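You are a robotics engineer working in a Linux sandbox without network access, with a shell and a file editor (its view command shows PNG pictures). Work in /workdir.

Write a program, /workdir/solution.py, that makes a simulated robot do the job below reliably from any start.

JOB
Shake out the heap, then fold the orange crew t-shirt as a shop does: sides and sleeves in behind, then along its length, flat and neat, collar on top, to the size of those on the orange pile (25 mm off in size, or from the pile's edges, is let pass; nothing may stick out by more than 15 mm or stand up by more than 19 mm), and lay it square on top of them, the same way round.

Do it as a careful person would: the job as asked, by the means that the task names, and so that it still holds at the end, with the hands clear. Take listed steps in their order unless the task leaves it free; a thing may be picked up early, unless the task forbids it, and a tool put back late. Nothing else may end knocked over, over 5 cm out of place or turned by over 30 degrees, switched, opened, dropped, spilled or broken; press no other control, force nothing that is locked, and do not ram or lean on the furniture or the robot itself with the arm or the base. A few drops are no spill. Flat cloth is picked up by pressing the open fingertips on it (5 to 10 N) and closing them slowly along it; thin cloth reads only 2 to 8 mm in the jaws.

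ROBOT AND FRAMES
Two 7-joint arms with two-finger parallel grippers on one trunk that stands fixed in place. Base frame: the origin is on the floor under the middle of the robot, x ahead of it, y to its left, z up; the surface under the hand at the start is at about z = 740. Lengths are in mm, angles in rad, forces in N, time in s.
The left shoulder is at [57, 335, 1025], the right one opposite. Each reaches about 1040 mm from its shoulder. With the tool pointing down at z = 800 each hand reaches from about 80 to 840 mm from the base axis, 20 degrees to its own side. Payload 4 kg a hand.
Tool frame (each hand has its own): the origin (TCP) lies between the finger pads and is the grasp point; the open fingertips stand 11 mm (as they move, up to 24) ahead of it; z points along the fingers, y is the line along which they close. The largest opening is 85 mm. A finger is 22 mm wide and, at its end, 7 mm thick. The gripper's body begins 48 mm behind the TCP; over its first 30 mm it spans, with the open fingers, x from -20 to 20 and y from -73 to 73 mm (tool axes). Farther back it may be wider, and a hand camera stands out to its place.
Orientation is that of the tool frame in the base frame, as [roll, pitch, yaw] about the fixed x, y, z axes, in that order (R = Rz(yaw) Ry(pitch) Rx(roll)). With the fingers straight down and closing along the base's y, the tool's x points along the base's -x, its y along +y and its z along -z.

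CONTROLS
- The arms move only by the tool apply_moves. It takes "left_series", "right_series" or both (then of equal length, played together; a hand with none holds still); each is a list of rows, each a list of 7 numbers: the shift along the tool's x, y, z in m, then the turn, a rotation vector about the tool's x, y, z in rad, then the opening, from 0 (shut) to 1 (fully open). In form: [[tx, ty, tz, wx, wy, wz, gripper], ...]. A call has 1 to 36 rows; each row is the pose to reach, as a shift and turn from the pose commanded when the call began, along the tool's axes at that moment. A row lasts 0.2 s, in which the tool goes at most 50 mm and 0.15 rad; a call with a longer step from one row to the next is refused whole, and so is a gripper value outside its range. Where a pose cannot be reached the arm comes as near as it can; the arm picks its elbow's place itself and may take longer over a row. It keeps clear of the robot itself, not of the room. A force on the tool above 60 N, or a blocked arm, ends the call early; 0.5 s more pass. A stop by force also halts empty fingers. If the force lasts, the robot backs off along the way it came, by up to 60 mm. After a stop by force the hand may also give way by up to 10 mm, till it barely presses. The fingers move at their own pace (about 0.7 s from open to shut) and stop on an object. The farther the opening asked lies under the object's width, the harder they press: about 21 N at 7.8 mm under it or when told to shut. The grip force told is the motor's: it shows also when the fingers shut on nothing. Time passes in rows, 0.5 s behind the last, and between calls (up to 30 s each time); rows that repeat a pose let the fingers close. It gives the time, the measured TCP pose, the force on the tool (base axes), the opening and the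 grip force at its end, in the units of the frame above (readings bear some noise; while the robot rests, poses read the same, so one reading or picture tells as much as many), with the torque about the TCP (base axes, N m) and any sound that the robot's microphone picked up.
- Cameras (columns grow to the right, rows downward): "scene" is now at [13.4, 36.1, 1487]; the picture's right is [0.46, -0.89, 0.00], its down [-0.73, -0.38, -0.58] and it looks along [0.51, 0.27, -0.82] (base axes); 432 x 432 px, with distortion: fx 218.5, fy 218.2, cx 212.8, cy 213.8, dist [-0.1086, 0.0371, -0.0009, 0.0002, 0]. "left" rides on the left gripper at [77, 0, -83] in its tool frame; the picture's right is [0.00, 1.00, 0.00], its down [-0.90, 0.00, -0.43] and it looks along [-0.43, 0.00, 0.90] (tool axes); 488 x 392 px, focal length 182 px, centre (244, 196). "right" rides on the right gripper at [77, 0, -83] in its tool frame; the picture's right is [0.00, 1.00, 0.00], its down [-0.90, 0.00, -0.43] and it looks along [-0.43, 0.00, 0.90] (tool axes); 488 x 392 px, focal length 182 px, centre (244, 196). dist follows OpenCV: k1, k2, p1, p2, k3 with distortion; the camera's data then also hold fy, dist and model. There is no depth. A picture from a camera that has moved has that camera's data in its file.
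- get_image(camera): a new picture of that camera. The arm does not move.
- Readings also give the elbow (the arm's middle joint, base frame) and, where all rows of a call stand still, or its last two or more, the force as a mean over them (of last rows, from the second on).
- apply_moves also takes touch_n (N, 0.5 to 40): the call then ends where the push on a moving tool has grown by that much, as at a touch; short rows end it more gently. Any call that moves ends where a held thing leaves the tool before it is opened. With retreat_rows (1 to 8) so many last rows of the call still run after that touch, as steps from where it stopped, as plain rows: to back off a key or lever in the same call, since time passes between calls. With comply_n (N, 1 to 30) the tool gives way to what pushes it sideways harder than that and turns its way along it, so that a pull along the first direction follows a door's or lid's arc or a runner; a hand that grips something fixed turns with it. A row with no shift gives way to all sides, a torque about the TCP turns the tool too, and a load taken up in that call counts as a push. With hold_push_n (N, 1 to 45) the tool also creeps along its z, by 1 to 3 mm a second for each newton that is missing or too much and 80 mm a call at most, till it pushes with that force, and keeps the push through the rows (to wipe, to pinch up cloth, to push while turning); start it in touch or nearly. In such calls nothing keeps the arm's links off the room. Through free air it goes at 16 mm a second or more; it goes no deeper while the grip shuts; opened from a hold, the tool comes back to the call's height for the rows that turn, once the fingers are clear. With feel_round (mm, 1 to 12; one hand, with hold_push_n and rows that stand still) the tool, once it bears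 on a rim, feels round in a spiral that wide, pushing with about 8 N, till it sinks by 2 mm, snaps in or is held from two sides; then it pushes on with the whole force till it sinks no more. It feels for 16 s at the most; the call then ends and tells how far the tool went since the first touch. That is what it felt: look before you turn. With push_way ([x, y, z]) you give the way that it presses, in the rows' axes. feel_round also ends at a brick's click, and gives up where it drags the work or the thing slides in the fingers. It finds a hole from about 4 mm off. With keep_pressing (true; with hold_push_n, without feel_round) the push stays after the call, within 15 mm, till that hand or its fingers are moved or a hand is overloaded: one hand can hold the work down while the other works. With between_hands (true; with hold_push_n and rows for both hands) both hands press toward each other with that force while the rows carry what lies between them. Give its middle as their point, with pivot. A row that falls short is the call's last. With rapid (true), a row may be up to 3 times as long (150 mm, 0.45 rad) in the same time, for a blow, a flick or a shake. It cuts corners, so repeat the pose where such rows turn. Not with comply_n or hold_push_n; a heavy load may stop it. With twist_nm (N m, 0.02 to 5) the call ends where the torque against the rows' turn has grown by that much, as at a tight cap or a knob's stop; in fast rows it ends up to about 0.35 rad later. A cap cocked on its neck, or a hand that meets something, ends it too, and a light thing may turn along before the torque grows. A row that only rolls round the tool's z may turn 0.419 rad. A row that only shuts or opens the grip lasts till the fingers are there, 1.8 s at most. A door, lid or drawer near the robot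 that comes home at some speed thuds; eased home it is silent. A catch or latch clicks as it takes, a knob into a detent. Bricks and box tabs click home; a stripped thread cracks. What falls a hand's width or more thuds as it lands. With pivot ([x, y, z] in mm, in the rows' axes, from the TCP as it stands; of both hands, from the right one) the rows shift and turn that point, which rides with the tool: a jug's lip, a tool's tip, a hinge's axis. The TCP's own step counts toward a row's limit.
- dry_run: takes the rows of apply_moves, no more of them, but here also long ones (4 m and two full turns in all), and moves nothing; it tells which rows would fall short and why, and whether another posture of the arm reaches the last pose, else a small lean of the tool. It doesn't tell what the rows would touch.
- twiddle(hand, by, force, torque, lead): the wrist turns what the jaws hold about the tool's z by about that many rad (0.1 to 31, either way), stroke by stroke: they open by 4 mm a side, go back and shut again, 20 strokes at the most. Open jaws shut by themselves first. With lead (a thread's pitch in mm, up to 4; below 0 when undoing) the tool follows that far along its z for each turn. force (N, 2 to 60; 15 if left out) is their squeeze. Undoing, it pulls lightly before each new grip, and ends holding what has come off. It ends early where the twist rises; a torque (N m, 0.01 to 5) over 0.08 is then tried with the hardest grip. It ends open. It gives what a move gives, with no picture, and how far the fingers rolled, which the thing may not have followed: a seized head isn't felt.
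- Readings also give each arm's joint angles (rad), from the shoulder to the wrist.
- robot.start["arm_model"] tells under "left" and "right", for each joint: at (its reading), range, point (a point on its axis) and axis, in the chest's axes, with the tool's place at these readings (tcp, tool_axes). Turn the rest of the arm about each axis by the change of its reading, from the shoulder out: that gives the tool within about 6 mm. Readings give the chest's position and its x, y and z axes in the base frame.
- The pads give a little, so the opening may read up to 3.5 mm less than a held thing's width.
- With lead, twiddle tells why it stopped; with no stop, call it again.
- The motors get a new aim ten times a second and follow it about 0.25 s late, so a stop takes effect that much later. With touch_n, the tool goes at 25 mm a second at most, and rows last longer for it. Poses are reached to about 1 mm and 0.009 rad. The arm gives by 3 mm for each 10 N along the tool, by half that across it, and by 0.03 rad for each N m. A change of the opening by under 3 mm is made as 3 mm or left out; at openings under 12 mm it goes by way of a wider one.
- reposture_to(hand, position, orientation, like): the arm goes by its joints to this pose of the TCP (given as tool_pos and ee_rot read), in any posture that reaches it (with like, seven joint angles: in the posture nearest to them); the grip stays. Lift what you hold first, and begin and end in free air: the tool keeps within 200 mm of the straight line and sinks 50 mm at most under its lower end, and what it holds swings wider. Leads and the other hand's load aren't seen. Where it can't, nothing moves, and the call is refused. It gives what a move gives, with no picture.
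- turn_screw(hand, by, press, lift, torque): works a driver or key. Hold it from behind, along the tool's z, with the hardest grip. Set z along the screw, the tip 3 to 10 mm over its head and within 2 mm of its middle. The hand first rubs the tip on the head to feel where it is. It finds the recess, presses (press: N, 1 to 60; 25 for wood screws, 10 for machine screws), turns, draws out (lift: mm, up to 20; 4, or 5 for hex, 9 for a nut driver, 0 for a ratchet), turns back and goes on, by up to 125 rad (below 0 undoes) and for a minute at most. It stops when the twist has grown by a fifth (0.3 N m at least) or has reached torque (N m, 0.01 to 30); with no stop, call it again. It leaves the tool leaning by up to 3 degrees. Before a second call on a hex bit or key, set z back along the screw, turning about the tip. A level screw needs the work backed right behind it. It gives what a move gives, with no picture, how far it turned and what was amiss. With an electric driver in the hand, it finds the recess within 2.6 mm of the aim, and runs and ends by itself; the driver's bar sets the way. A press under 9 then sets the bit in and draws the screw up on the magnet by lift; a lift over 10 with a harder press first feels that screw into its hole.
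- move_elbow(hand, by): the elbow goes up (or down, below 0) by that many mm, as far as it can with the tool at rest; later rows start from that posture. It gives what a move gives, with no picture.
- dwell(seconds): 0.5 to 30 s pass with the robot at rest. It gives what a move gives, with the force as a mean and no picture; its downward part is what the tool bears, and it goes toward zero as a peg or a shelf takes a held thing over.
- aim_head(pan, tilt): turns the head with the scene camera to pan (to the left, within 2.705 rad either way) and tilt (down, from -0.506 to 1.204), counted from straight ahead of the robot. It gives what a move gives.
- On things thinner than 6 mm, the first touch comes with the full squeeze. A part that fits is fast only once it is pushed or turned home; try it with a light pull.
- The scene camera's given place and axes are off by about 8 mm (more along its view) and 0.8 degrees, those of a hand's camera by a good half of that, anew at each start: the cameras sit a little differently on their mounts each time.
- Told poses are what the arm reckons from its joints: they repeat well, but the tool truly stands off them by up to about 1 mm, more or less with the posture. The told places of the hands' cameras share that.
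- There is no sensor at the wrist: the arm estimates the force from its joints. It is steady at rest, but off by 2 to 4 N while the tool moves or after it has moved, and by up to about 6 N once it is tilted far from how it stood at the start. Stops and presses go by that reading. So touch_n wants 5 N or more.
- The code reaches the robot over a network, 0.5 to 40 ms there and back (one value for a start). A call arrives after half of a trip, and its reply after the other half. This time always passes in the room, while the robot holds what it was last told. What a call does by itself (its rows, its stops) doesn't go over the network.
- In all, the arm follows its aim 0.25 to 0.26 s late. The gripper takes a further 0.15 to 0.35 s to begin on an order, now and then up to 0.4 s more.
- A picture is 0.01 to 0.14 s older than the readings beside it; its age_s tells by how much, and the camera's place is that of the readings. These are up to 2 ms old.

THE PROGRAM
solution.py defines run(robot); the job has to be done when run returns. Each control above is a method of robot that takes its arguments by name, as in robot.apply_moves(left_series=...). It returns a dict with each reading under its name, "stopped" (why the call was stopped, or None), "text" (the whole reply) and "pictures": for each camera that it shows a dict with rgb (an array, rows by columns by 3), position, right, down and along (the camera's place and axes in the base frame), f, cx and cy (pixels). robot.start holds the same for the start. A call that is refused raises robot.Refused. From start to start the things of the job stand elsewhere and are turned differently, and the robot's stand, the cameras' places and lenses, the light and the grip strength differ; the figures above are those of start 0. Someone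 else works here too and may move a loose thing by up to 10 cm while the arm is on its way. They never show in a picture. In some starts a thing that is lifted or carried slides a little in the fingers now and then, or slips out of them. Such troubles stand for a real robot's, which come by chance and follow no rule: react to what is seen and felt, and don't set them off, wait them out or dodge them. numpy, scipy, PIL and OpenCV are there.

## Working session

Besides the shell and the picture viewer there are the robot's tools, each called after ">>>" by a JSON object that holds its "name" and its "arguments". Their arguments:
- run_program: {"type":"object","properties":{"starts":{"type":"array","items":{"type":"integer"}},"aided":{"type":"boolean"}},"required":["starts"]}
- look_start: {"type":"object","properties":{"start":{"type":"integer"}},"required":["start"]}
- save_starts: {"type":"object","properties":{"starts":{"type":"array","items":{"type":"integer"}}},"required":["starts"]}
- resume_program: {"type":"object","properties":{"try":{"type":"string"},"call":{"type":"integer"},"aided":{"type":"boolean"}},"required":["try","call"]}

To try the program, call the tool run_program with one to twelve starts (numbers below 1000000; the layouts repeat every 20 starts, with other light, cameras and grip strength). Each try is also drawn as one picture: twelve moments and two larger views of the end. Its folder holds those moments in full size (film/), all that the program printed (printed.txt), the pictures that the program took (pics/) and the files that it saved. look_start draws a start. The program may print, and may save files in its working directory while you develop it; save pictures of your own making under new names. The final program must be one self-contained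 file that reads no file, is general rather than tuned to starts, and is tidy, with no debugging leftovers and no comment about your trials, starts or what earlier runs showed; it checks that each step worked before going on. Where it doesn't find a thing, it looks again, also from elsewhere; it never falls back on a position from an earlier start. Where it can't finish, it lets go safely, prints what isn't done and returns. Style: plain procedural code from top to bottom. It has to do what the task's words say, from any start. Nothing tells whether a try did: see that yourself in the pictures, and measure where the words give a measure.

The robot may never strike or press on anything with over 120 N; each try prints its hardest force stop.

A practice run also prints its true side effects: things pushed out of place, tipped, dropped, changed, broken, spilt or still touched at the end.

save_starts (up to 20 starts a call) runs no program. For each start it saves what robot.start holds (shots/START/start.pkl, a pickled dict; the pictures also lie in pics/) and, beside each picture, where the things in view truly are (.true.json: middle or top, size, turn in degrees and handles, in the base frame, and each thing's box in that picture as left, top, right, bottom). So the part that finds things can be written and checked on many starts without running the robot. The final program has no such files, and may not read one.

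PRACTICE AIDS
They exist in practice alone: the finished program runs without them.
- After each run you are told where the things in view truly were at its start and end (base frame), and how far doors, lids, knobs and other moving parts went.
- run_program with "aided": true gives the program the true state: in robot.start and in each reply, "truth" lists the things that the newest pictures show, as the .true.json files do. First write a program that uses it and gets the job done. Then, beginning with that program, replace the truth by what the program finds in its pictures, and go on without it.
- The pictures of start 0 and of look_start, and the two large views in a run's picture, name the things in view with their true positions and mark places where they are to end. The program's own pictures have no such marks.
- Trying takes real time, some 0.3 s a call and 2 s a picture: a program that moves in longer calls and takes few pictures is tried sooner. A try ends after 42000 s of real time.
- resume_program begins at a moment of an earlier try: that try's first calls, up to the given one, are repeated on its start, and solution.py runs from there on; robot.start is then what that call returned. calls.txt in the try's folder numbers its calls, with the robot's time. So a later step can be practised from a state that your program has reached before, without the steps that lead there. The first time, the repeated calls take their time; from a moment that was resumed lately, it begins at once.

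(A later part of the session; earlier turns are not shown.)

```bash
cd /workdir; cat src/f_fold.py src/g_run.py src/z_dev.py
```

```text
# ---------------------------------------------------------------- folding

FOLD_ALLOWANCE = 11.0  # a fold's roll takes up cloth, so that it ends this far inside its mirror line
FLAP_TIP = np.array([226.0, 466.0])  # where the hem's corner lies when the shirt is folded on its diagonal


def arch_to(hand, target, arch, top, axes=None, steps=10):
    """Poses along a low arch from where the hand is to a height over a target."""
    start, first = fingertips(hand)[:2], state[hand]["axes"]
    if axes is None:
        easy = wrist_span(hand, at_height(target, TABLE + 20), first) < 690
        axes = first if easy else table_axes(hand, target, azimuth(hand, target))
    poses = []
    for phase in np.linspace(0, np.pi, steps + 1)[1:]:
        share = (1 - np.cos(phase)) / 2
        height = top + arch * distance(target, start) / 2 * np.sin(phase)
        poses.append(tips_on(start + share * (target - start), TABLE + height, first @ rotation(share * turn_between(first, axes))))
    return poses


def swing_over(arches):
    """Carry what the hands hold along an arch for each."""
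    carry(list(arches), *[dict(zip(arches, poses)) for poses in zip(*arches.values())], {}, speed=400.0)
    peek("swung")  # DEV


def release(hands, layers, away):
    if VARIANT["release"] == "spread":
        spread_out(hands, TABLE + LAYER * layers + 1)
    else:
        move({hand: tips_on(fingertips(hand), TABLE + LAYER * layers + 5, state[hand]["axes"]) for hand in hands}, speed=150.0)
        let_go(hands, 38 * np.asarray(away), 24.0)


def mirrored(point, line):
    return np.array([2 * line - point[0], point[1]])


def open_flap(fit):
    """Turn the folded corner of the hem out, so that the shirt lies open; the left hand keeps it.

    Gives the place in the pattern that it holds.
    """
    inset = VARIANT["inset"]
    spot = placed(fit, FLAP_TIP - inset * np.array([0.65, 0.76]))
    pinch({"left": spot}, {"left": 1.6}, placed(fit, [0, 247]), width=VARIANT["flapw"], layers=4 + VARIANT["light"], force=8.0 - 4 * VARIANT["light"])
    point = np.array([inset * 0.7 - HALF_WIDTH, inset * 0.7])
    target = placed(fit, point + [7, 7])
    swing_over({"left": arch_to("left", target, 0.9, 16, table_axes("left", target, azimuth("left", target)))})
    return point


def fold_right_side(fit, corner):
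    """Fold the side whose sleeve and corner the hands hold onto the back."""
    line = -state["pile"]["size"][1] / 2 - FOLD_ALLOWANCE
    sleeve = unplaced(fit, fingertips("right")[:2])
    hem = arch_to("left", placed(fit, mirrored(corner, line) - [8, 0]), 0.8, 26)
    target = placed(fit, mirrored(sleeve, line))
    move(shifted(["right"], 15 * UP))
    if VARIANT["order"] == "lean":
        swing_over({"left": hem, "right": arch_to("right", target, 0.8, 26, table_axes("right", target, 0.9, 0.65))})
        return release(HANDS, 4.5, heading(fit["angle"]))
    top = arch_to("right", target, 0.8, 26, table_axes("right", target, 0.8, 0.2), 20)
    swing_over({"left": hem, "right": top[:10]})
    release(["left"], 4.5, heading(fit["angle"]))
    move({"left": in_air("left", PARKED["left"])}, speed=650.0)
    swing_over({"right": top[11::2]})
    release(["right"], 4.5, heading(fit["angle"]))


def fold_left_side(shirt, fit):
    """Fold the other side onto the back, so that the strip is as wide as the pile."""
    width = state["pile"]["size"][1]
    other = edge_line(unplaced(fit, shirt["outline"]), -1, (70, 560))
    points = {"right": best_spot(shirt, fit, "right", [1, 0.5], 20), "left": best_spot(shirt, fit, "left", [1, -1], 20)}
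    lines = {hand: width / 2 + FOLD_ALLOWANCE + 0.6 * (np.polyval(other, points[hand][1]) + width / 2) for hand in HANDS}
    log("side", points, lines, np.polyval(other, [0, 600]))  # DEV
    if any(points[hand][0] - lines[hand] < 25 for hand in HANDS):
        raise Setback("a side does not lie out for folding")
    spots = {hand: placed(fit, points[hand]) for hand in HANDS}
    pinch(spots, {hand: azimuth(hand, spots[hand]) for hand in HANDS}, placed(fit, [0, 300]), width=40.0)
    swing_over({hand: arch_to(hand, placed(fit, mirrored(points[hand], lines[hand]) + [8, 0]), 0.8, 26) for hand in HANDS})
    release(HANDS, 5, -heading(fit["angle"]))


def strip_in(shirt, fit):
    """The pattern's frame, set square on the folded shirt, and the outline in it."""
    local = unplaced(fit, shirt["outline"])
    low, high = local[:, 1].min(), local[:, 1].max()
    sides = np.array([edge_line(local, side, (low + 50, high - 80)) for side in (-1, 1)])
    log("strip", [[np.polyval(line, v) for v in (low, high)] for line in sides], low, high)  # DEV
    middle = sides.mean(0)
    frame = {"origin": placed(fit, [middle[1], 0]), "angle": fit["angle"] - middle[0]}
    return frame, unplaced(frame, shirt["outline"])


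def fold_length(shirt, fit):
    """Fold the hem up over the back, so that the packet is as long as those on the pile."""
    frame, local = strip_in(shirt, fit)
    crease = local[:, 1].max() - state["pile"]["size"][0] - FOLD_ALLOWANCE - 6
    half, bearing = VARIANT["hem"], frame["angle"] - np.pi / 2
    hem = np.median([edge_at(local, across, -1) for across in range(-100, 101, 25)])
    points = {hand: np.array([SIDE[hand] * half, max(edge_at(local, SIDE[hand] * min(half, 110), -1), hem) + 20]) for hand in HANDS}
    spots = {hand: placed(frame, points[hand]) for hand in HANDS}
    pinch(spots, {hand: azimuth(hand, spots[hand]) for hand in HANDS}, placed(frame, [0, 300]), width=50.0, layers=VARIANT["heml"])
    axes = {"left": pointing(bearing - 0.5, 0.1), "right": pointing(bearing + 0.6, 0.4)}
    swing_over({hand: arch_to(hand, placed(frame, [points[hand][0], 2 * crease - points[hand][1]]), 0.85, 40, axes[hand]) for hand in HANDS})
    release(HANDS, 9, -heading(bearing))


def holding(middle, z, bearing, half, yaws):
    """Both hands with their fingertips to either side of a point, across a bearing."""
    poses = {}
    for hand in HANDS:
        tips = at_height(middle + SIDE[hand] * half * heading(bearing + np.pi / 2), z)
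        axes = rotation(-0.15 * SIDE[hand] * at_height(heading(bearing), 0)) @ in_air(hand, tips, bearing + yaws[hand])["axes"]
        poses[hand] = {"at": tips - tips_ahead(5) * axes[:, 2], "axes": axes}
    return poses


def lift_onto_pile(shirt, fit):
    """Lift the packet by its fold, and lay it on the pile with its front up and its collar away."""
    pile = state["pile"]
    frame, local = strip_in(shirt, fit)
    half, across = VARIANT["grip"], VARIANT["across"]
    points = {hand: np.array([SIDE[hand] * half, edge_at(local, SIDE[hand] * half, -1) + (18 if across else 24)]) for hand in HANDS}
    length = np.ptp(local[:, 1]) - 15
    spots = {hand: placed(frame, points[hand]) for hand in HANDS}
    start, bearing = np.mean(list(spots.values()), axis=0), frame["angle"] - np.pi / 2
    pinch(spots, {hand: bearing - SIDE[hand] * (1.45 if across else 0.1) for hand in HANDS}, shirt["middle"],
          width=64.0 if across else 50.0, layers=VARIANT["foldl"], lean=0.2, tilt=0.1 * across)
    yaws = {hand: angle_of(state[hand]["axes"][:, 0]) - bearing for hand in HANDS}
    clear = pile["top"] + length + 35
    way = -length * heading(bearing)
    rising = [holding(start + 0.7 * (1 - np.cos(phase)) * way, TABLE + 25 + length * np.sin(phase), bearing, half, yaws)
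              for phase in (0.4, 0.8, 1.2, 1.57)]
    far, near = pile["size"][0] / 2 + VARIANT["beyond"], -pile["size"][0] / 2 + 22
    carry(HANDS, *rising, holding(start + 0.5 * way, clear, bearing, half, yaws),
          holding(placed(pile, [far, 0]), clear, pile["angle"], half, yaws), {"rows": 2}, speed=350.0)
    peek("over pile")  # DEV
    course = [(far, length + 5), (far - 40, length - 25), (far - 120, length - 100), (near + 120, 135), (near + 40, 60), (near, 24)]
    carry(HANDS, *[holding(placed(pile, [along, 0]), pile["top"] + height, pile["angle"], half, yaws) for along, height in course], {}, speed=250.0)
    peek("on pile")  # DEV
    let_go(HANDS, -22 * heading(pile["angle"]), 50.0)


# ---------------------------------------------------------------- the job

def check_time():
    if state["reply"]["clock"] > TIME_LIMIT:
        raise TimeoutError


def find_pile():
    """Find the pile with the right hand's camera, and look at it again from straight above."""
    spot = np.array([480.0, -230.0])
    for _ in range(2):
        move({"right": camera_over("right", spot, 1270, 0.0)}, {}, speed=650.0)
        found = patches(orange_at([snap("right")], level_grid(TABLE + 32)), GRID, 50000)
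        pile = rectangle_of(min(found, key=lambda patch: patch["middle"][1])["outline"])
        spot, last = pile["origin"] - [150, 0], spot
        if distance(spot, last) < 70:
            break
    state["pile"] = {"origin": placed(pile, [6, 0]), "angle": pile["angle"], "size": pile["size"] + [16, 10], "top": TABLE + 39}
    log("pile", state["pile"])  # DEV


def free_hands(keep_one=False):
    """Set down what the hands hold, and open them. A single hand that holds the shirt up may keep it."""
    held = [hand for hand in HANDS if holds(hand) and state[hand]["at"][2] > TABLE + 120]
    if keep_one and len(held) == 1:
        return let_go([OTHER[held[0]]])
    try:
        if len(held) == 2:
            span = min(hands_apart(), 500)
            move(abreast(np.array([450.0, 330.0]), 1100, span, 0.0), abreast(np.array([700.0, 330.0]), TABLE + 110, span, 0.0))
        elif held:
            hand, other = held[0], OTHER[held[0]]
            move(shifted([other], 60 * UP), {other: in_air(other, at_height(DRAWING[hand][2], 1080)), hand: in_air(hand, [480, 280, 1300])},
                 {hand: in_air(hand, [620, 280, TABLE + 130])})
    except Setback:
        pass
    let_go(HANDS)


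def begin(robot):
    state.update(robot=robot, reply=robot.start, tries=0, yaws={"left": 0.0, "right": 0.0})
    for hand in HANDS:
        state[hand] = {**measured(hand), "open": JAWS}
    unwound = {hand: azimuth(hand, state[hand]["at"]) - SIDE[hand] * robot.start[hand + "_joint angles"][6] / 2 for hand in HANDS}
    move({hand: {"at": state[hand]["at"] + 60 * UP, "axes": pointing(unwound[hand])} for hand in HANDS},
         {"left": camera_over("left", (560, 480), 1250), "right": camera_over("right", (480, -230), 1270, 0.0)}, speed=650.0)
    note(robot.aim_head(pan=0.3, tilt=0.6))
    find_pile()


def fold_and_lay(fit, corner=None):
    fold_right_side(fit, open_flap(fit) if corner is None else corner)
    state["folding"] = True  # DEV
    shirt = look()
    rim, normals = resample(shirt["outline"], 4)
    fit = settle(fit, rim, normals, cKDTree(np.hstack([rim, 22 * normals])))
    log_fit(fit, shirt)  # DEV
    fold_left_side(shirt, fit)
    fold_length(look(), fit)
    lift_onto_pile(look(), fit)
    finale()  # DEV


def run(robot):
    begin(robot)
    setbacks = 0
    while True:
        try:
            if setbacks:
                free_hands(keep_one=setbacks % 2 == 1)
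            fold_and_lay(shake_out())
            return
        except Setback as setback:
            log("SETBACK", setback)  # DEV
            setbacks += 1
            if setbacks > 12 or state.get('folding'):
                return
        except TimeoutError:
            print("out of time")
            return


import os, re, time
START = int(re.findall(r"\d+", os.getcwd())[-1])
TIME_LIMIT = float(os.environ.get("TL", 75))
MOCK = "/local/" in os.getcwd()
K = int(os.environ.get("VAR", START)) % 12
VARIANT = dict(order=("lean", "turns")[(K // 2 + K // 4) % 2], tip="ABC"[K % 3], wait=K // 6, inset=(35, 48)[K % 2], light=K // 2 % 2, flapw=(40.0, 32.0)[K // 4 % 2],
               release=("spread", "comb")[(K + K // 4) % 2], hem=(105, 128)[K // 2 % 2], heml=(4, 3)[K // 2 % 2],
               grip=(80, 110, 100)[K // 4], across=(1, 1, 0)[K // 4], foldl=(6, 4)[K % 2], beyond=(10, 35)[K // 2 % 2])
LOG = open("log.txt", "w", buffering=1)


def brief(x):
    if isinstance(x, dict):
        return "{" + " ".join("%s=%s" % (k, brief(v)) for k, v in x.items()) + "}"
    if isinstance(x, (np.ndarray, list, tuple)):
        return "[" + ",".join(brief(v) for v in x) + "]"
    return ("%.0f" if abs(x) > 8 else "%.2f") % x if isinstance(x, (float, np.floating)) else str(x)


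def log(*a):
    print("%.1f" % state["reply"]["clock"], *[brief(x) for x in a], file=LOG)


def trace(rows, r):
    import inspect
    who = [f.function for f in inspect.stack()[2:7] if f.function not in ("move", "carry", "<module>")][:2]
    log("  .", "<".join(who), len(next(iter(rows.values()))), *["| %s %s F%s w%.1f lag%.0f q%s" % (h[0], brief(r[h + "_tool_pos"]), np.round(r[h + "_wrist_force"]).astype(int).tolist(), r[h + "_gripper_width"], lag(h, rows[h][-1]), np.round(r[h + "_joint angles"], 1).tolist()) for h in rows], r["stopped"] or "")
    state.setdefault("tape", []).append({h: [(p["at"].tolist(), p["axes"].tolist(), p["open"]) for p in v] for h, v in rows.items()})
    if "/local/" in os.getcwd():
        import json
        json.dump(state["tape"], open("tape.json", "w"))


def trace_truth(camera, r):
    t = r.get("truth") or []
    t = t["things"] if isinstance(t, dict) else t
    log("  pic", camera, *[{k: v for k, v in th.items() if k not in ("name", "box")} for th in t if camera != "right" or state.get("all") if th["name"].startswith("orange") or state.get("all")])


def log_fit(fit, shirt):
    log("FIT", dict(score=fit["score"], origin=fit["origin"], angle=wrapped(fit["angle"]), ink=fit["ink"], face=fit.get("face"), area=shirt["area"] / 1000, neck=share_met(fit, (-85, 85), (600, 700)),
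                    sh=[share_met(fit, (s * 85, s * 200), (600, 700)) for s in (-1, 1)], sl=[share_met(fit, (s * 200, s * 400), (380, 700)) for s in (-1, 1)],
                    side=[share_met(fit, (s * 235, s * 260), (30, 370)) for s in (-1, 1)], hem=[share_met(fit, (s * 150, s * 250), (0, 100)) for s in (-1, 1)]))


def peek(tag, both=False):
    log(tag)
    snap("scene")


def profile(tag):
    log(tag)
    state["all"] = tag == "end"
    snap("scene")


def finale():
    pile = state["pile"]
    move({"left": camera_over("left", pile["origin"] + [-60, 400], 1000, -1.3, 0.75), "right": camera_over("right", pile["origin"] - [120, 0], 1200, 0.0)}, {}, speed=650.0)
    state["all"] = True
    snap("left"), snap("right"), snap("scene")


def from_flat(robot):
    begin(robot)
    fit = {"origin": np.array([930.0, 310.0]), "angle": np.pi / 2 + 0.12, "score": 0, "ink": 0}
    spots = {"left": placed(fit, [-219, 25]), "right": placed(fit, [-320, 490])}
    pinch(spots, {"left": -0.2, "right": 0.3}, placed(fit, [0, 300]))
    fold_and_lay(fit, np.array([-219.0, 25]))
```

```bash
cd /workdir; cat tools/flap.py; cat tools/stage.py; cat tools/looks.py; cat lg.sh; ./lg.sh runs/011_start124 230 | cut -c1-230
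```

```text
import sys,glob,re,os; sys.path[:0]=['/workdir/tools','/workdir/sim']
import numpy as np, cv2, vz
from stage import pics
from looks import G,pile_of
ims=[]
for d in sys.argv[1:]:
    if not os.path.exists(d+'/film.png'): continue
    f=[f for f,w,l in pics(d) if re.search('look<shake',w) and f.endswith('left.png')][-1]
    p=G['prepared'](vz.load(f),'left'); G['state']['pile']=pile_of(d); sh=G['shirt_in']([p]); fit=G['fit_pattern'](sh)
    loc=G['unplaced'](fit,sh['outline']); cr=G['edge_line'](loc,-1,(120,380))
    n=G['unit']([1,-cr[0]]); q=np.array([cr[1],0.]); c=np.array([-243.,0]); m=c-2*((c-q)@n)*n
    R=0.5; U,V=np.meshgrid(np.arange(330,110,-R),np.arange(350,570,R)); W=G['placed'](fit,np.stack([U,V],-1)); uv=G['pixels'](p,np.concatenate([W,np.full(U.shape+(1,),748)],-1))
    im=cv2.remap(p['rgb'],*uv,cv2.INTER_CUBIC).astype(float); g=im.sum(-1); g=cv2.GaussianBlur(g,(0,0),2.5)/cv2.GaussianBlur(g,(0,0),25); im=np.repeat(np.clip(150+(g-1)*900,0,255)[...,None],3,-1).astype(np.uint8).copy()
    P=lambda a:(int((330-a[0])/R),int((a[1]-350)/R))
    for u in range(150,330,50): im[::4,P((u,0))[0]]=(0,0,255); cv2.putText(im,str(u),(P((u,0))[0],10),0,.35,(255,255,0))
    for v in range(400,570,50): im[P((0,v))[1],::4]=(0,0,255); cv2.putText(im,str(v),(0,P((0,v))[1]),0,.35,(255,255,0))
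    cv2.circle(im,P(m),4,(255,0,0),-1)
    s=re.findall(r'crease.*\n.*pinch \{left=\[(\d+),(\d+)',open(d+'/log.txt').read())
    if s: cv2.circle(im,P(G['unplaced'](fit,np.array(s[0],float))),4,(0,255,0),-1)
    cv2.putText(im,d[-3:],(4,430),0,.6,(255,255,0)); ims.append(im); print(d[-3:],cr.round(2),m.round())
while len(ims)%4: ims.append(ims[0]*0)
vz.save(np.vstack([np.hstack(ims[i:i+4]) for i in range(0,len(ims),4)]),'flap')
"""stage.py NAME COLS N x0 x1 y0 y1 res DIR... : ortho crop of the N-th left picture after the first diagonal look"""
import sys,glob,re,os; sys.path[:0]=['/workdir/tools']
import numpy as np, cv2, vz
def pics(d):
    """pictures in order with the log line before and after"""
    L=open(d+'/log.txt').read().split('\n'); fs=sorted(glob.glob(d+'/pics/*.png'))[3:]; out=[]; k=0
    for i,l in enumerate(L):
        if re.match(r'[\d.]+   pic ',l) and k<len(fs):
            who=[x for x in L[:i] if '   . ' in x][-1].split()[2]
            out.append((fs[k],who,l)); k+=1
    return out
if __name__=='__main__':
    n,c,who,cam,idx=sys.argv[1],int(sys.argv[2]),sys.argv[3],sys.argv[4],int(sys.argv[5]); x0,x1,y0,y1,res,z=map(float,sys.argv[6:12]); ims=[]
    for d in sys.argv[12:]:
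        if not os.path.exists(d+'/film.png'): continue
        f=[f for f,w,l in pics(d) if re.search(who,w) and f.endswith(cam+'.png')]
        if not -len(f)<=idx<len(f): continue
        f=f[idx]; im=vz.ortho(vz.load(f),z,x0,x1,y0,y1,res,True).copy()
        cv2.putText(im,f.split('start')[-1].replace('/pics',''),(30,26),0,.5,(255,255,255)); ims.append(im)
    while len(ims)%c: ims.append(ims[0]*0)
    vz.save(np.vstack([np.hstack(ims[i:i+c]) for i in range(0,len(ims),c)]),n)
"""looks.py NAME DIR... : ortho views of every look (left+right pair) with fit overlay; mock truth beside it"""
import sys,glob,re,os; sys.path[:0]=['/workdir/sim','/workdir/tools']
import numpy as np, cv2, vz
from PIL import Image
def prog():
    g={}; exec(''.join(open(f).read() for f in sorted(glob.glob('/workdir/src/[a-g]_*.py'))),g); return g
G=prog(); RES=2.6; X1,Y1=1060,860
P=lambda p:np.round(np.stack([(Y1-np.asarray(p)[...,1])/RES,(X1-np.asarray(p)[...,0])/RES],-1)).astype(np.int32)
def pile_of(d):
    m=re.search(r'pile \{origin=\[(.*?),(.*?)\] angle=(.*?) size=\[(.*?),(.*?)\]',open(d+'/log.txt').read()); v=list(map(float,m.groups()))
    return dict(origin=np.array(v[:2]),angle=v[2],size=np.array(v[3:]),top=779.)
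def pairs(d):
    fs=sorted(glob.glob(d+'/pics/*_left.png'))
    for f in fs:
        n=int(os.path.basename(f).split('_')[0]); r=f'{d}/pics/{n+1:03d}_right.png'
        if n and os.path.exists(r): yield f,r
def panel(d,f,r,truth=True):
    ps=[G['prepared'](vz.load(x),c) for x,c in((f,'left'),(r,'right'))]; G['state']['pile']=pile_of(d)
    im=vz.ortho(ps[0],744,150,X1,-130,Y1,RES,False).copy()
    try:
        sh=G['shirt_in'](ps); fit=G['fit_pattern'](sh)
        for p,m in zip(P(G['placed'](fit,G['EDGE'])),fit['met']): cv2.circle(im,tuple(map(int,p)),1,(0,255,0) if m>.5 else(0,0,255),-1)
        t='%.0f ink%.0f a%.0f'%(fit['score'],fit['ink'],sh['area']/1000)
    except Exception as e: t=str(e)[:20]
    cv2.putText(im,d[-5:]+' '+os.path.basename(f)[:3]+' '+t,(2,12),0,.45,(255,255,0)); out=[im]
    if truth and os.path.exists(f[:-4]+'.npy'):
        import pins
        global S
        if 'S' not in globals(): S=pins.Sim()
        X=np.load(f[:-4]+'.npy').astype(float); H,W=im.shape[:2]; c=(X1-H*RES/2,Y1-W*RES/2)
        t=S.view(np.array([c[0],c[1],740+1e5]),np.array([0,0,-1.]),np.array([0,-1.,0]),1e5/RES,W,H,X)
        for k,nm in zip(S.c.keys,('h','H','s','S','N')): cv2.putText(t,nm,tuple(map(int,P(X[k,:2]))),0,.5,(0,0,255),2)
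        out.append(t)
    return out
if __name__=='__main__':
    ims=[]
    for d in sys.argv[3:]:
        for f,r in list(pairs(d))[int(os.environ.get('FROM',1)):int(os.environ.get('TO',99))]: ims+=panel(d,f,r)
    c=int(sys.argv[2])
    while len(ims)%c: ims.append(ims[0]*0)
    vz.save(np.vstack([np.hstack(ims[i:i+c]) for i in range(0,len(ims),c)]),sys.argv[1])
#!/bin/bash
# lg.sh DIR [all]
if [ -n "$2" ]; then sed 's/ q\[[^]]*\]//g; s/ F\[0, 0, 0\]//g; s/ lag[0-3]\b//g' $1/log.txt | cut -c1-$2; else grep -v "   \. \|   pic" $1/log.txt | cut -c1-200; fi
grep -v "mock\] pin" $1/printed.txt | tail -12 | cut -c1-200
3.8   . begin<run 12 | l [526,470,1143] F[1, 0, 0] w85.3 | r [444,-231,1162] F[-1, -1, 2] w85.3 
6.1   . find_pile<begin 2 | r [444,-230,1162] F[-2, -1, 2] w85.3 
6.1   pic right
6.1 pile {origin=[578,-207] angle=0.06 size=[372,287] top=779}
8.4   . look<shake_out 4 | l [357,380,1295] F[1, -1, 0] w85.3 | r [373,35,1193] F[-1, 0, 0] w85.3 
8.4   pic left {centre=[447,253,784] corners=[[357,323,743],[381,108,747],[555,181,750],[510,328,801]] top_z=884 own_corners=[[353,245,743],[457,271,742],[366,128,752],[378,312,741]] lies_open=0.12 neck=[556,221,744]}
8.4   pic right
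8.4 FIT {score=348 origin=[990,352] angle=2.22 ink=0.00 face=None area=38 neck=0.00 sh=[0.00,0.16] sl=[0.00,0.66] side=[0.00,0.00] hem=[0.00,0.00]}
9.7   . take_with<take_anywhere 3 | l [480,659,1151] F[-1, -1, 2] w85.3 | r [391,135,1001] F[-1, -3, 2] w85.3 
9.7 pinch {right=[391,135]} 50
11.4   . press_and_shut<pinch 5 | l [480,660,1150] w85.3 | r [392,135,765] F[0, -3, 3] w50.5 
15.3   . press_and_shut<pinch 3 | r [391,136,790] F[2, -2, 2] w5.5 
18.2   . take_lowest_point<lay_from_far_ends 8 | l [520,640,1079] F[0, 0, -1] w85.3 | r [451,255,1544] F[-2, 0, -1] w5.5 
21.8   . shake<take_lowest_point 6 | r [451,254,1545] F[-1, -1, -2] w5.5 
21.8   pic scene {centre=[475,290,1203] corners=[[364,255,1373],[533,224,974],[554,330,905],[413,361,1025]] top_z=1573 own_corners=[[491,347,837],[477,240,1067],[457,270,1526],[474,233,948]] lies_open=0.07 neck=[383,271,1296]}
21.8 hang right 605
25.8   . take_lowest_point<lay_from_far_ends 13 | l [477,212,1033] F[1, 0, 0] w85.3 | r [834,84,1169] F[-1, 0, 1] w5.5 
25.8   pic left {centre=[770,154,873] corners=[[576,174,742],[868,74,1146],[878,129,989],[614,325,751]] top_z=1192 own_corners=[[605,311,742],[687,117,765],[842,92,1146],[587,151,750]] lies_open=0.15 neck=[798,161,915]}
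25.8 trail 318 630
28.6   . take_lowest_point<lay_from_far_ends 6 | l [476,211,1032] F[2, -1, 1] w85.3 
28.6 pinch {left=[612,300]} 50
30.8   . press_and_shut<pinch 8 | l [612,300,763] F[1, 0, 1] w49.9 
34.3   . press_and_shut<pinch 3 | l [611,300,789] w4.3 
38.0   . raise_between<lay_from_far_ends 10 | l [521,613,1440] F[0, -1, 0] w4.3 | r [523,41,1437] F[-2, -1, 0] w5.2 
41.5   . raise_between<lay_from_far_ends 8 | l [522,685,1439] F[0, -3, 0] w4.3 | r [522,-31,1439] F[-2, 3, -2] w5.2 
41.5 span 570 720 718
44.0   . raise_between<lay_from_far_ends 9 | l [522,686,1439] F[1, -3, -2] w4.3 | r [522,-31,1439] F[-1, 2, 0] w5.2 
44.0   pic scene {centre=[551,304,1299] corners=[[515,708,1447],[524,-33,1441],[564,-21,1439],[549,713,1428]] top_z=1470 own_corners=[[539,706,1431],[533,387,1160],[523,-16,1419],[539,412,990]] lies_open=0.12 neck=[542,85,1176]}
44.0 depth 434
46.3   . lay_down<lay_from_far_ends 9 | l [347,806,1230] F[0, -1, -2] w4.1 | r [243,99,1232] F[0, 0, 1] w5.2 
46.3 lay
46.3   pic scene {centre=[302,428,1069] corners=[[214,110,1207],[271,97,1222],[364,825,1209],[346,829,1236]] top_z=1237 own_corners=[[354,823,1208],[301,521,936],[227,109,1214],[293,539,758]] lies_open=0.12 neck=[252,214,943]}
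49.9   . lay_down<lay_from_far_ends 14 | l [839,514,789] F[-1, -2, 0] w4.1 | r [444,-62,825] F[0, 1, 2] w5.2 
50.6   . spread_out<lay_down 1 | l [838,514,770] F[1, -1, 2] w4.1 
53.3   . spread_out<lay_down 4 | l [840,516,866] F[1, -2, 1] w52.8 
57.0   . look<shake_out 7 | l [358,381,1296] F[1, 0, 0] w84.7 
57.0   pic left {centre=[530,254,750] corners=[[302,68,742],[478,-82,813],[867,515,752],[354,548,748]] top_z=826 own_corners=[[849,524,744],[467,397,756],[429,-50,808],[342,526,749]] lies_open=0.61 neck=[303,149,742]}
57.0 FIT {score=1246 origin=[946,312] angle=1.81 ink=0.00 face=None area=209 neck=0.95 sh=[0.78,0.96] sl=[0.04,0.91] side=[0.00,0.93] hem=[0.00,0.35]}
57.0 crease [-0.91,215] -10 [-245,577]
57.0 pinch {left=[471,405]} 32
59.7   . press_and_shut<pinch 9 | l [472,406,769] F[0, 0, 1] w32.5 
65.7   . press_and_shut<pinch 3 | l [472,406,793] F[1, -1, 1] w3.5 
70.2   . swing_over<open_flap 20 | l [947,106,777] w3.2 
70.2 swung
70.2   pic scene {centre=[587,214,749] corners=[[365,534,748],[447,-72,783],[974,94,759],[874,517,751]] top_z=832 own_corners=[[870,508,745],[953,105,763],[430,-50,808],[353,512,750]] lies_open=0.88 neck=[303,140,742]}
71.0   . fold_right_side<fold_and_lay 1 | r [444,-62,841] F[2, 0, 1] w5.2 
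73.7   . swing_over<fold_right_side 11 | l [927,217,788] F[0, 0, 2] w3.2 | r [421,25,863] F[1, -1, 1] w5.2 
73.7 swung
73.7   pic scene {centre=[585,235,756] corners=[[365,534,748],[356,6.00,758],[968,158,749],[875,519,751]] top_z=864 own_corners=[[871,511,745],[933,216,773],[404,26,843],[353,512,750]] lies_open=0.77 neck=[304,139,742]}
74.5   . release<fold_right_side 1 | l [927,217,778] F[0, -1, 2] w3.2 
76.6   . let_go<release 4 | l [918,255,875] F[1, 2, 1] w24.4 
79.0   . fold_right_side<fold_and_lay 6 | l [480,661,1150] F[2, -1, 0] w24.4 
81.5   . swing_over<fold_right_side 6 | r [398,110,793] F[0, -2, 3] w4.9 
81.5 swung
81.5   pic scene {centre=[577,244,748] corners=[[365,534,748],[330,32,749],[945,159,754],[877,517,751]] top_z=795 own_corners=[[873,509,745],[879,225,762],[385,101,771],[353,512,750]] lies_open=0.75 neck=[303,140,742]}
82.2   . release<fold_right_side 1 | r [397,109,781] F[1, -3, 3] w4.9 
84.0   . let_go<release 4 | r [388,146,880] F[-2, -1, 2] w24.1 
85.9   . look<fold_and_lay 4 | l [359,381,1296] F[1, 0, 1] w85.3 | r [372,36,1194] F[0, 0, 2] w84.7 
85.9   pic left {centre=[577,245,747] corners=[[365,534,748],[330,32,748],[945,159,754],[877,517,751]] top_z=780 own_corners=[[873,509,745],[879,225,762],[372,150,761],[353,512,750]] lies_open=0.75 neck=[303,140,742]}
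85.9   pic right
85.9 FIT {score=1246 origin=[949,287] angle=1.79 ink=0.00 face=None area=259 neck=0.97 sh=[0.30,0.89] sl=[0.00,0.95] side=[0.00,0.97] hem=[0.00,0.68]}
85.9 side {right=[342,506] left=[227,30]} {left=155 right=156} [-144,-141]
85.9 pinch {left=[870,502] right=[381,511]} 40
89.7   . press_and_shut<pinch 9 | l [857,501,767] F[2, 0, 4] w40.0 | r [373,495,766] F[2, -1, 2] w40.0 
94.0   . press_and_shut<pinch 3 | l [856,501,793] F[0, 0, 1] w3.2 | r [373,493,790] F[0, -1, 3] w4.3 
97.5   . swing_over<fold_left_side 11 | l [887,367,791] F[1, 1, 1] w3.2 | r [452,136,790] F[-1, -2, 1] w4.3 
97.5 swung
97.5   pic scene {centre=[589,203,750] corners=[[281,252,741],[332,36,749],[949,182,754],[903,414,745]] top_z=788 own_corners=[[903,371,771],[880,247,762],[376,156,762],[450,151,762]] lies_open=0.48 neck=[303,145,742]}
98.4   . release<fold_left_side 1 | l [887,367,782] F[2, 0, 2] w3.2 | r [452,137,779] F[0, 0, 3] w4.3 
100.9   . let_go<release 4 | l [895,330,882] F[2, 0, 0] w24.4 | r [461,100,878] F[0, -1, 0] w24.4 
105.6   . look<fold_and_lay 7 | l [358,381,1295] w84.7 | r [372,37,1193] F[0, 0, 2] w85.3 
105.6   pic left {centre=[590,200,749] corners=[[280,251,743],[332,36,749],[949,182,754],[906,412,746]] top_z=786 own_corners=[[924,332,758],[880,247,762],[376,153,757],[451,124,766]] lies_open=0.48 neck=[303,145,742]}
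105.6   pic right
105.6 REFUSED it found no way there; nothing moved
105.6 repose right [2.01,0.23,1.43,1.40,2.87,-1.29,-3.06] [372,37,1193]
105.6 strip [[-118,-140],[143,116]] -7.78 676
105.6 pinch {left=[879,390] right=[930,186]} 50
110.4   . press_and_shut<pinch 9 | l [868,391,769] F[1, 0, 1] w49.9 | r [914,175,766] F[-2, 0, 1] w50.5 
113.1   . press_and_shut<pinch 3 | l [867,390,795] w4.1 | r [913,172,790] F[-3, -1, 2] w2.0 
116.8   . swing_over<fold_length 11 | l [408,268,806] F[1, 0, 1] w4.1 | r [458,56,807] F[-2, -2, 2] w2.0 
116.8 swung
116.8   pic scene {centre=[477,172,756] corners=[[281,251,745],[332,37,750],[649,95,773],[581,334,754]] top_z=803 own_corners=[[471,211,773],[390,84,779],[376,153,757],[452,126,762]] lies_open=0.25 neck=[303,145,742]}
117.6   . release<fold_length 1 | l [408,268,790] F[1, 1, 3] w4.1 | r [457,56,790] F[-1, -1, 3] w2.0 
119.3   . let_go<release 4 | l [370,259,888] F[1, 0, 2] w24.1 | r [420,47,890] F[2, -1, 3] w24.1 
121.4   . look<fold_and_lay 5 | l [358,381,1295] F[1, 0, 0] w85.3 | r [372,36,1193] F[0, 0, 1] w85.3 
121.4   pic left {centre=[471,170,755] corners=[[280,251,744],[332,36,749],[640,85,762],[580,332,756]] top_z=803 own_corners=[[435,194,787],[371,72,769],[374,157,754],[450,126,764]] lies_open=0.25 neck=[303,145,742]}
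121.4   pic right
133.1 repose right [1.03,0.10,0.13,1.36,0.08,1.26,-0.21] [372,37,1192]
133.1 strip [[-158,-139],[128,116]] 333 673
133.1 pinch {left=[581,302] right=[630,88]} 64
135.9   . press_and_shut<pinch 8 | l [582,307,769] F[0, 2, 1] w64.1 | r [632,82,770] F[0, -2, 3] w64.1 
138.0   . press_and_shut<pinch 3 | l [582,308,796] F[1, -1, 0] w6.7 | r [632,80,797] F[2, -1, 2] w3.2 
142.6   . lift_onto_pile<fold_and_lay 19 | l [751,-73,1151] w6.4 | r [764,-310,1158] F[-2, -1, 1] w3.2 
142.6 over pile
142.6   pic scene {centre=[769,-182,989] corners=[[703,-57,850],[739,-334,857],[796,-318,905],[805,-63,1070]] top_z=1163 own_corners=[[745,-97,821],[756,-310,857],[748,-228,864],[761,-194,920]] lies_open=0.08 neck=[788,-130,812]}
146.0   . lift_onto_pile<fold_and_lay 14 | l [410,-103,828] F[1, 0, 1] w6.7 | r [420,-329,826] F[1, -1, 2] w2.9 
146.0 on pile
146.0   pic scene {centre=[562,-194,793] corners=[[398,-82,802],[418,-332,790],[731,-325,787],[708,-30,772]] top_z=822 own_corners=[[713,-95,789],[687,-320,784],[666,-211,798],[638,-197,791]] lies_open=0.30 neck=[737,-131,781]}
148.0   . let_go<lift_onto_pile 4 | l [387,-104,928] F[2, 1, -1] w50.5 | r [398,-331,926] F[2, -1, 1] w50.5 
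151.1   . finale<fold_and_lay 6 | l [519,194,887] F[0, 1, 2] w85.3 | r [421,-207,1093] F[0, -2, 2] w85.3 
151.1   pic left {centre=[562,-193,792] corners=[[393,-78,806],[410,-325,802],[730,-325,787],[708,-30,772]] top_z=817 own_corners=[[713,-95,789],[687,-320,784],[666,-210,797],[638,-197,790]] lies_open=0.31 neck=[737,-131,781]} {ce
151.1   pic right {centre=[562,-193,792] corners=[[393,-78,806],[410,-325,802],[730,-325,787],[708,-30,772]] top_z=817 own_corners=[[713,-95,789],[687,-320,784],[666,-210,797],[638,-197,790]] lies_open=0.31 neck=[737,-131,781]} {c
151.1   pic scene {centre=[562,-193,792] corners=[[393,-78,806],[410,-325,802],[730,-325,787],[708,-30,772]] top_z=817 own_corners=[[713,-95,789],[687,-320,784],[666,-210,797],[638,-197,790]] lies_open=0.31 neck=[737,-131,781]} {c
```

View /workdir/runs/011_start124/film.png

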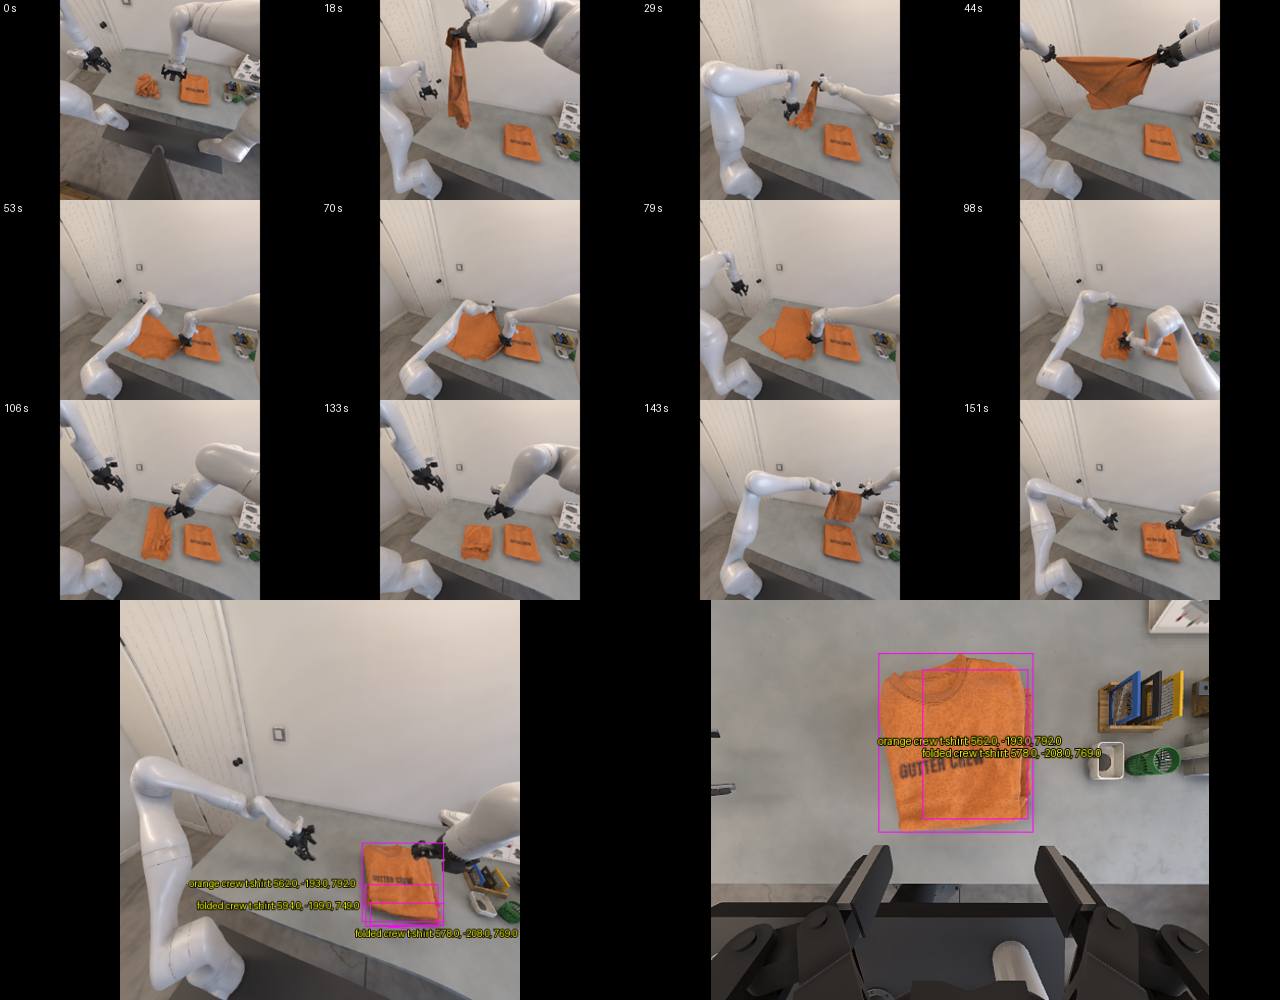

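```bash
cd /workdir; python3 tools/flap.py runs/011_start1{24,25,26,27,28,31,32,33,34,35} 2>&1 | tail -12; ls runs | head -80 | tr '\n' ' '
```

```text
124 [ -0.91 215.45] [257. 457.]
125 [ -0.95 230.8 ] [255. 473.]
126 [ -0.97 261.62] [275. 504.]
127 [ -0.88 253.9 ] [315. 493.]
128 [ -0.99 248.22] [256. 491.]
131 [ -1.04 281.41] [262. 524.]
132 [ -0.98 248.16] [260. 491.]
133 [ -0.96 264.5 ] [285. 507.]
134 [ -0.95 245.99] [269. 488.]
135 [ -1.09 296.37] [250. 537.]
002_start1 003_start0 004_start1 004_start10 004_start12 004_start13 004_start16 004_start17 004_start2 004_start3 004_start5 004_start6 004_start7 004_start9 005_start100 005_start101 005_start102 005_start103 005_start104 005_start105 005_start106 005_start107 005_start108 005_start109 005_start110 005_start111 006_start108 007_start108 009_start100 009_start101 009_start102 009_start103 010_start112 010_start113 010_start114 010_start115 010_start116 010_start117 010_start118 010_start119 010_start120 010_start121 010_start122 010_start123 011_start124 011_start125 011_start126 011_start127 011_start128 011_start129 011_start130 011_start131 011_start132 011_start133 011_start134 011_start135 
```

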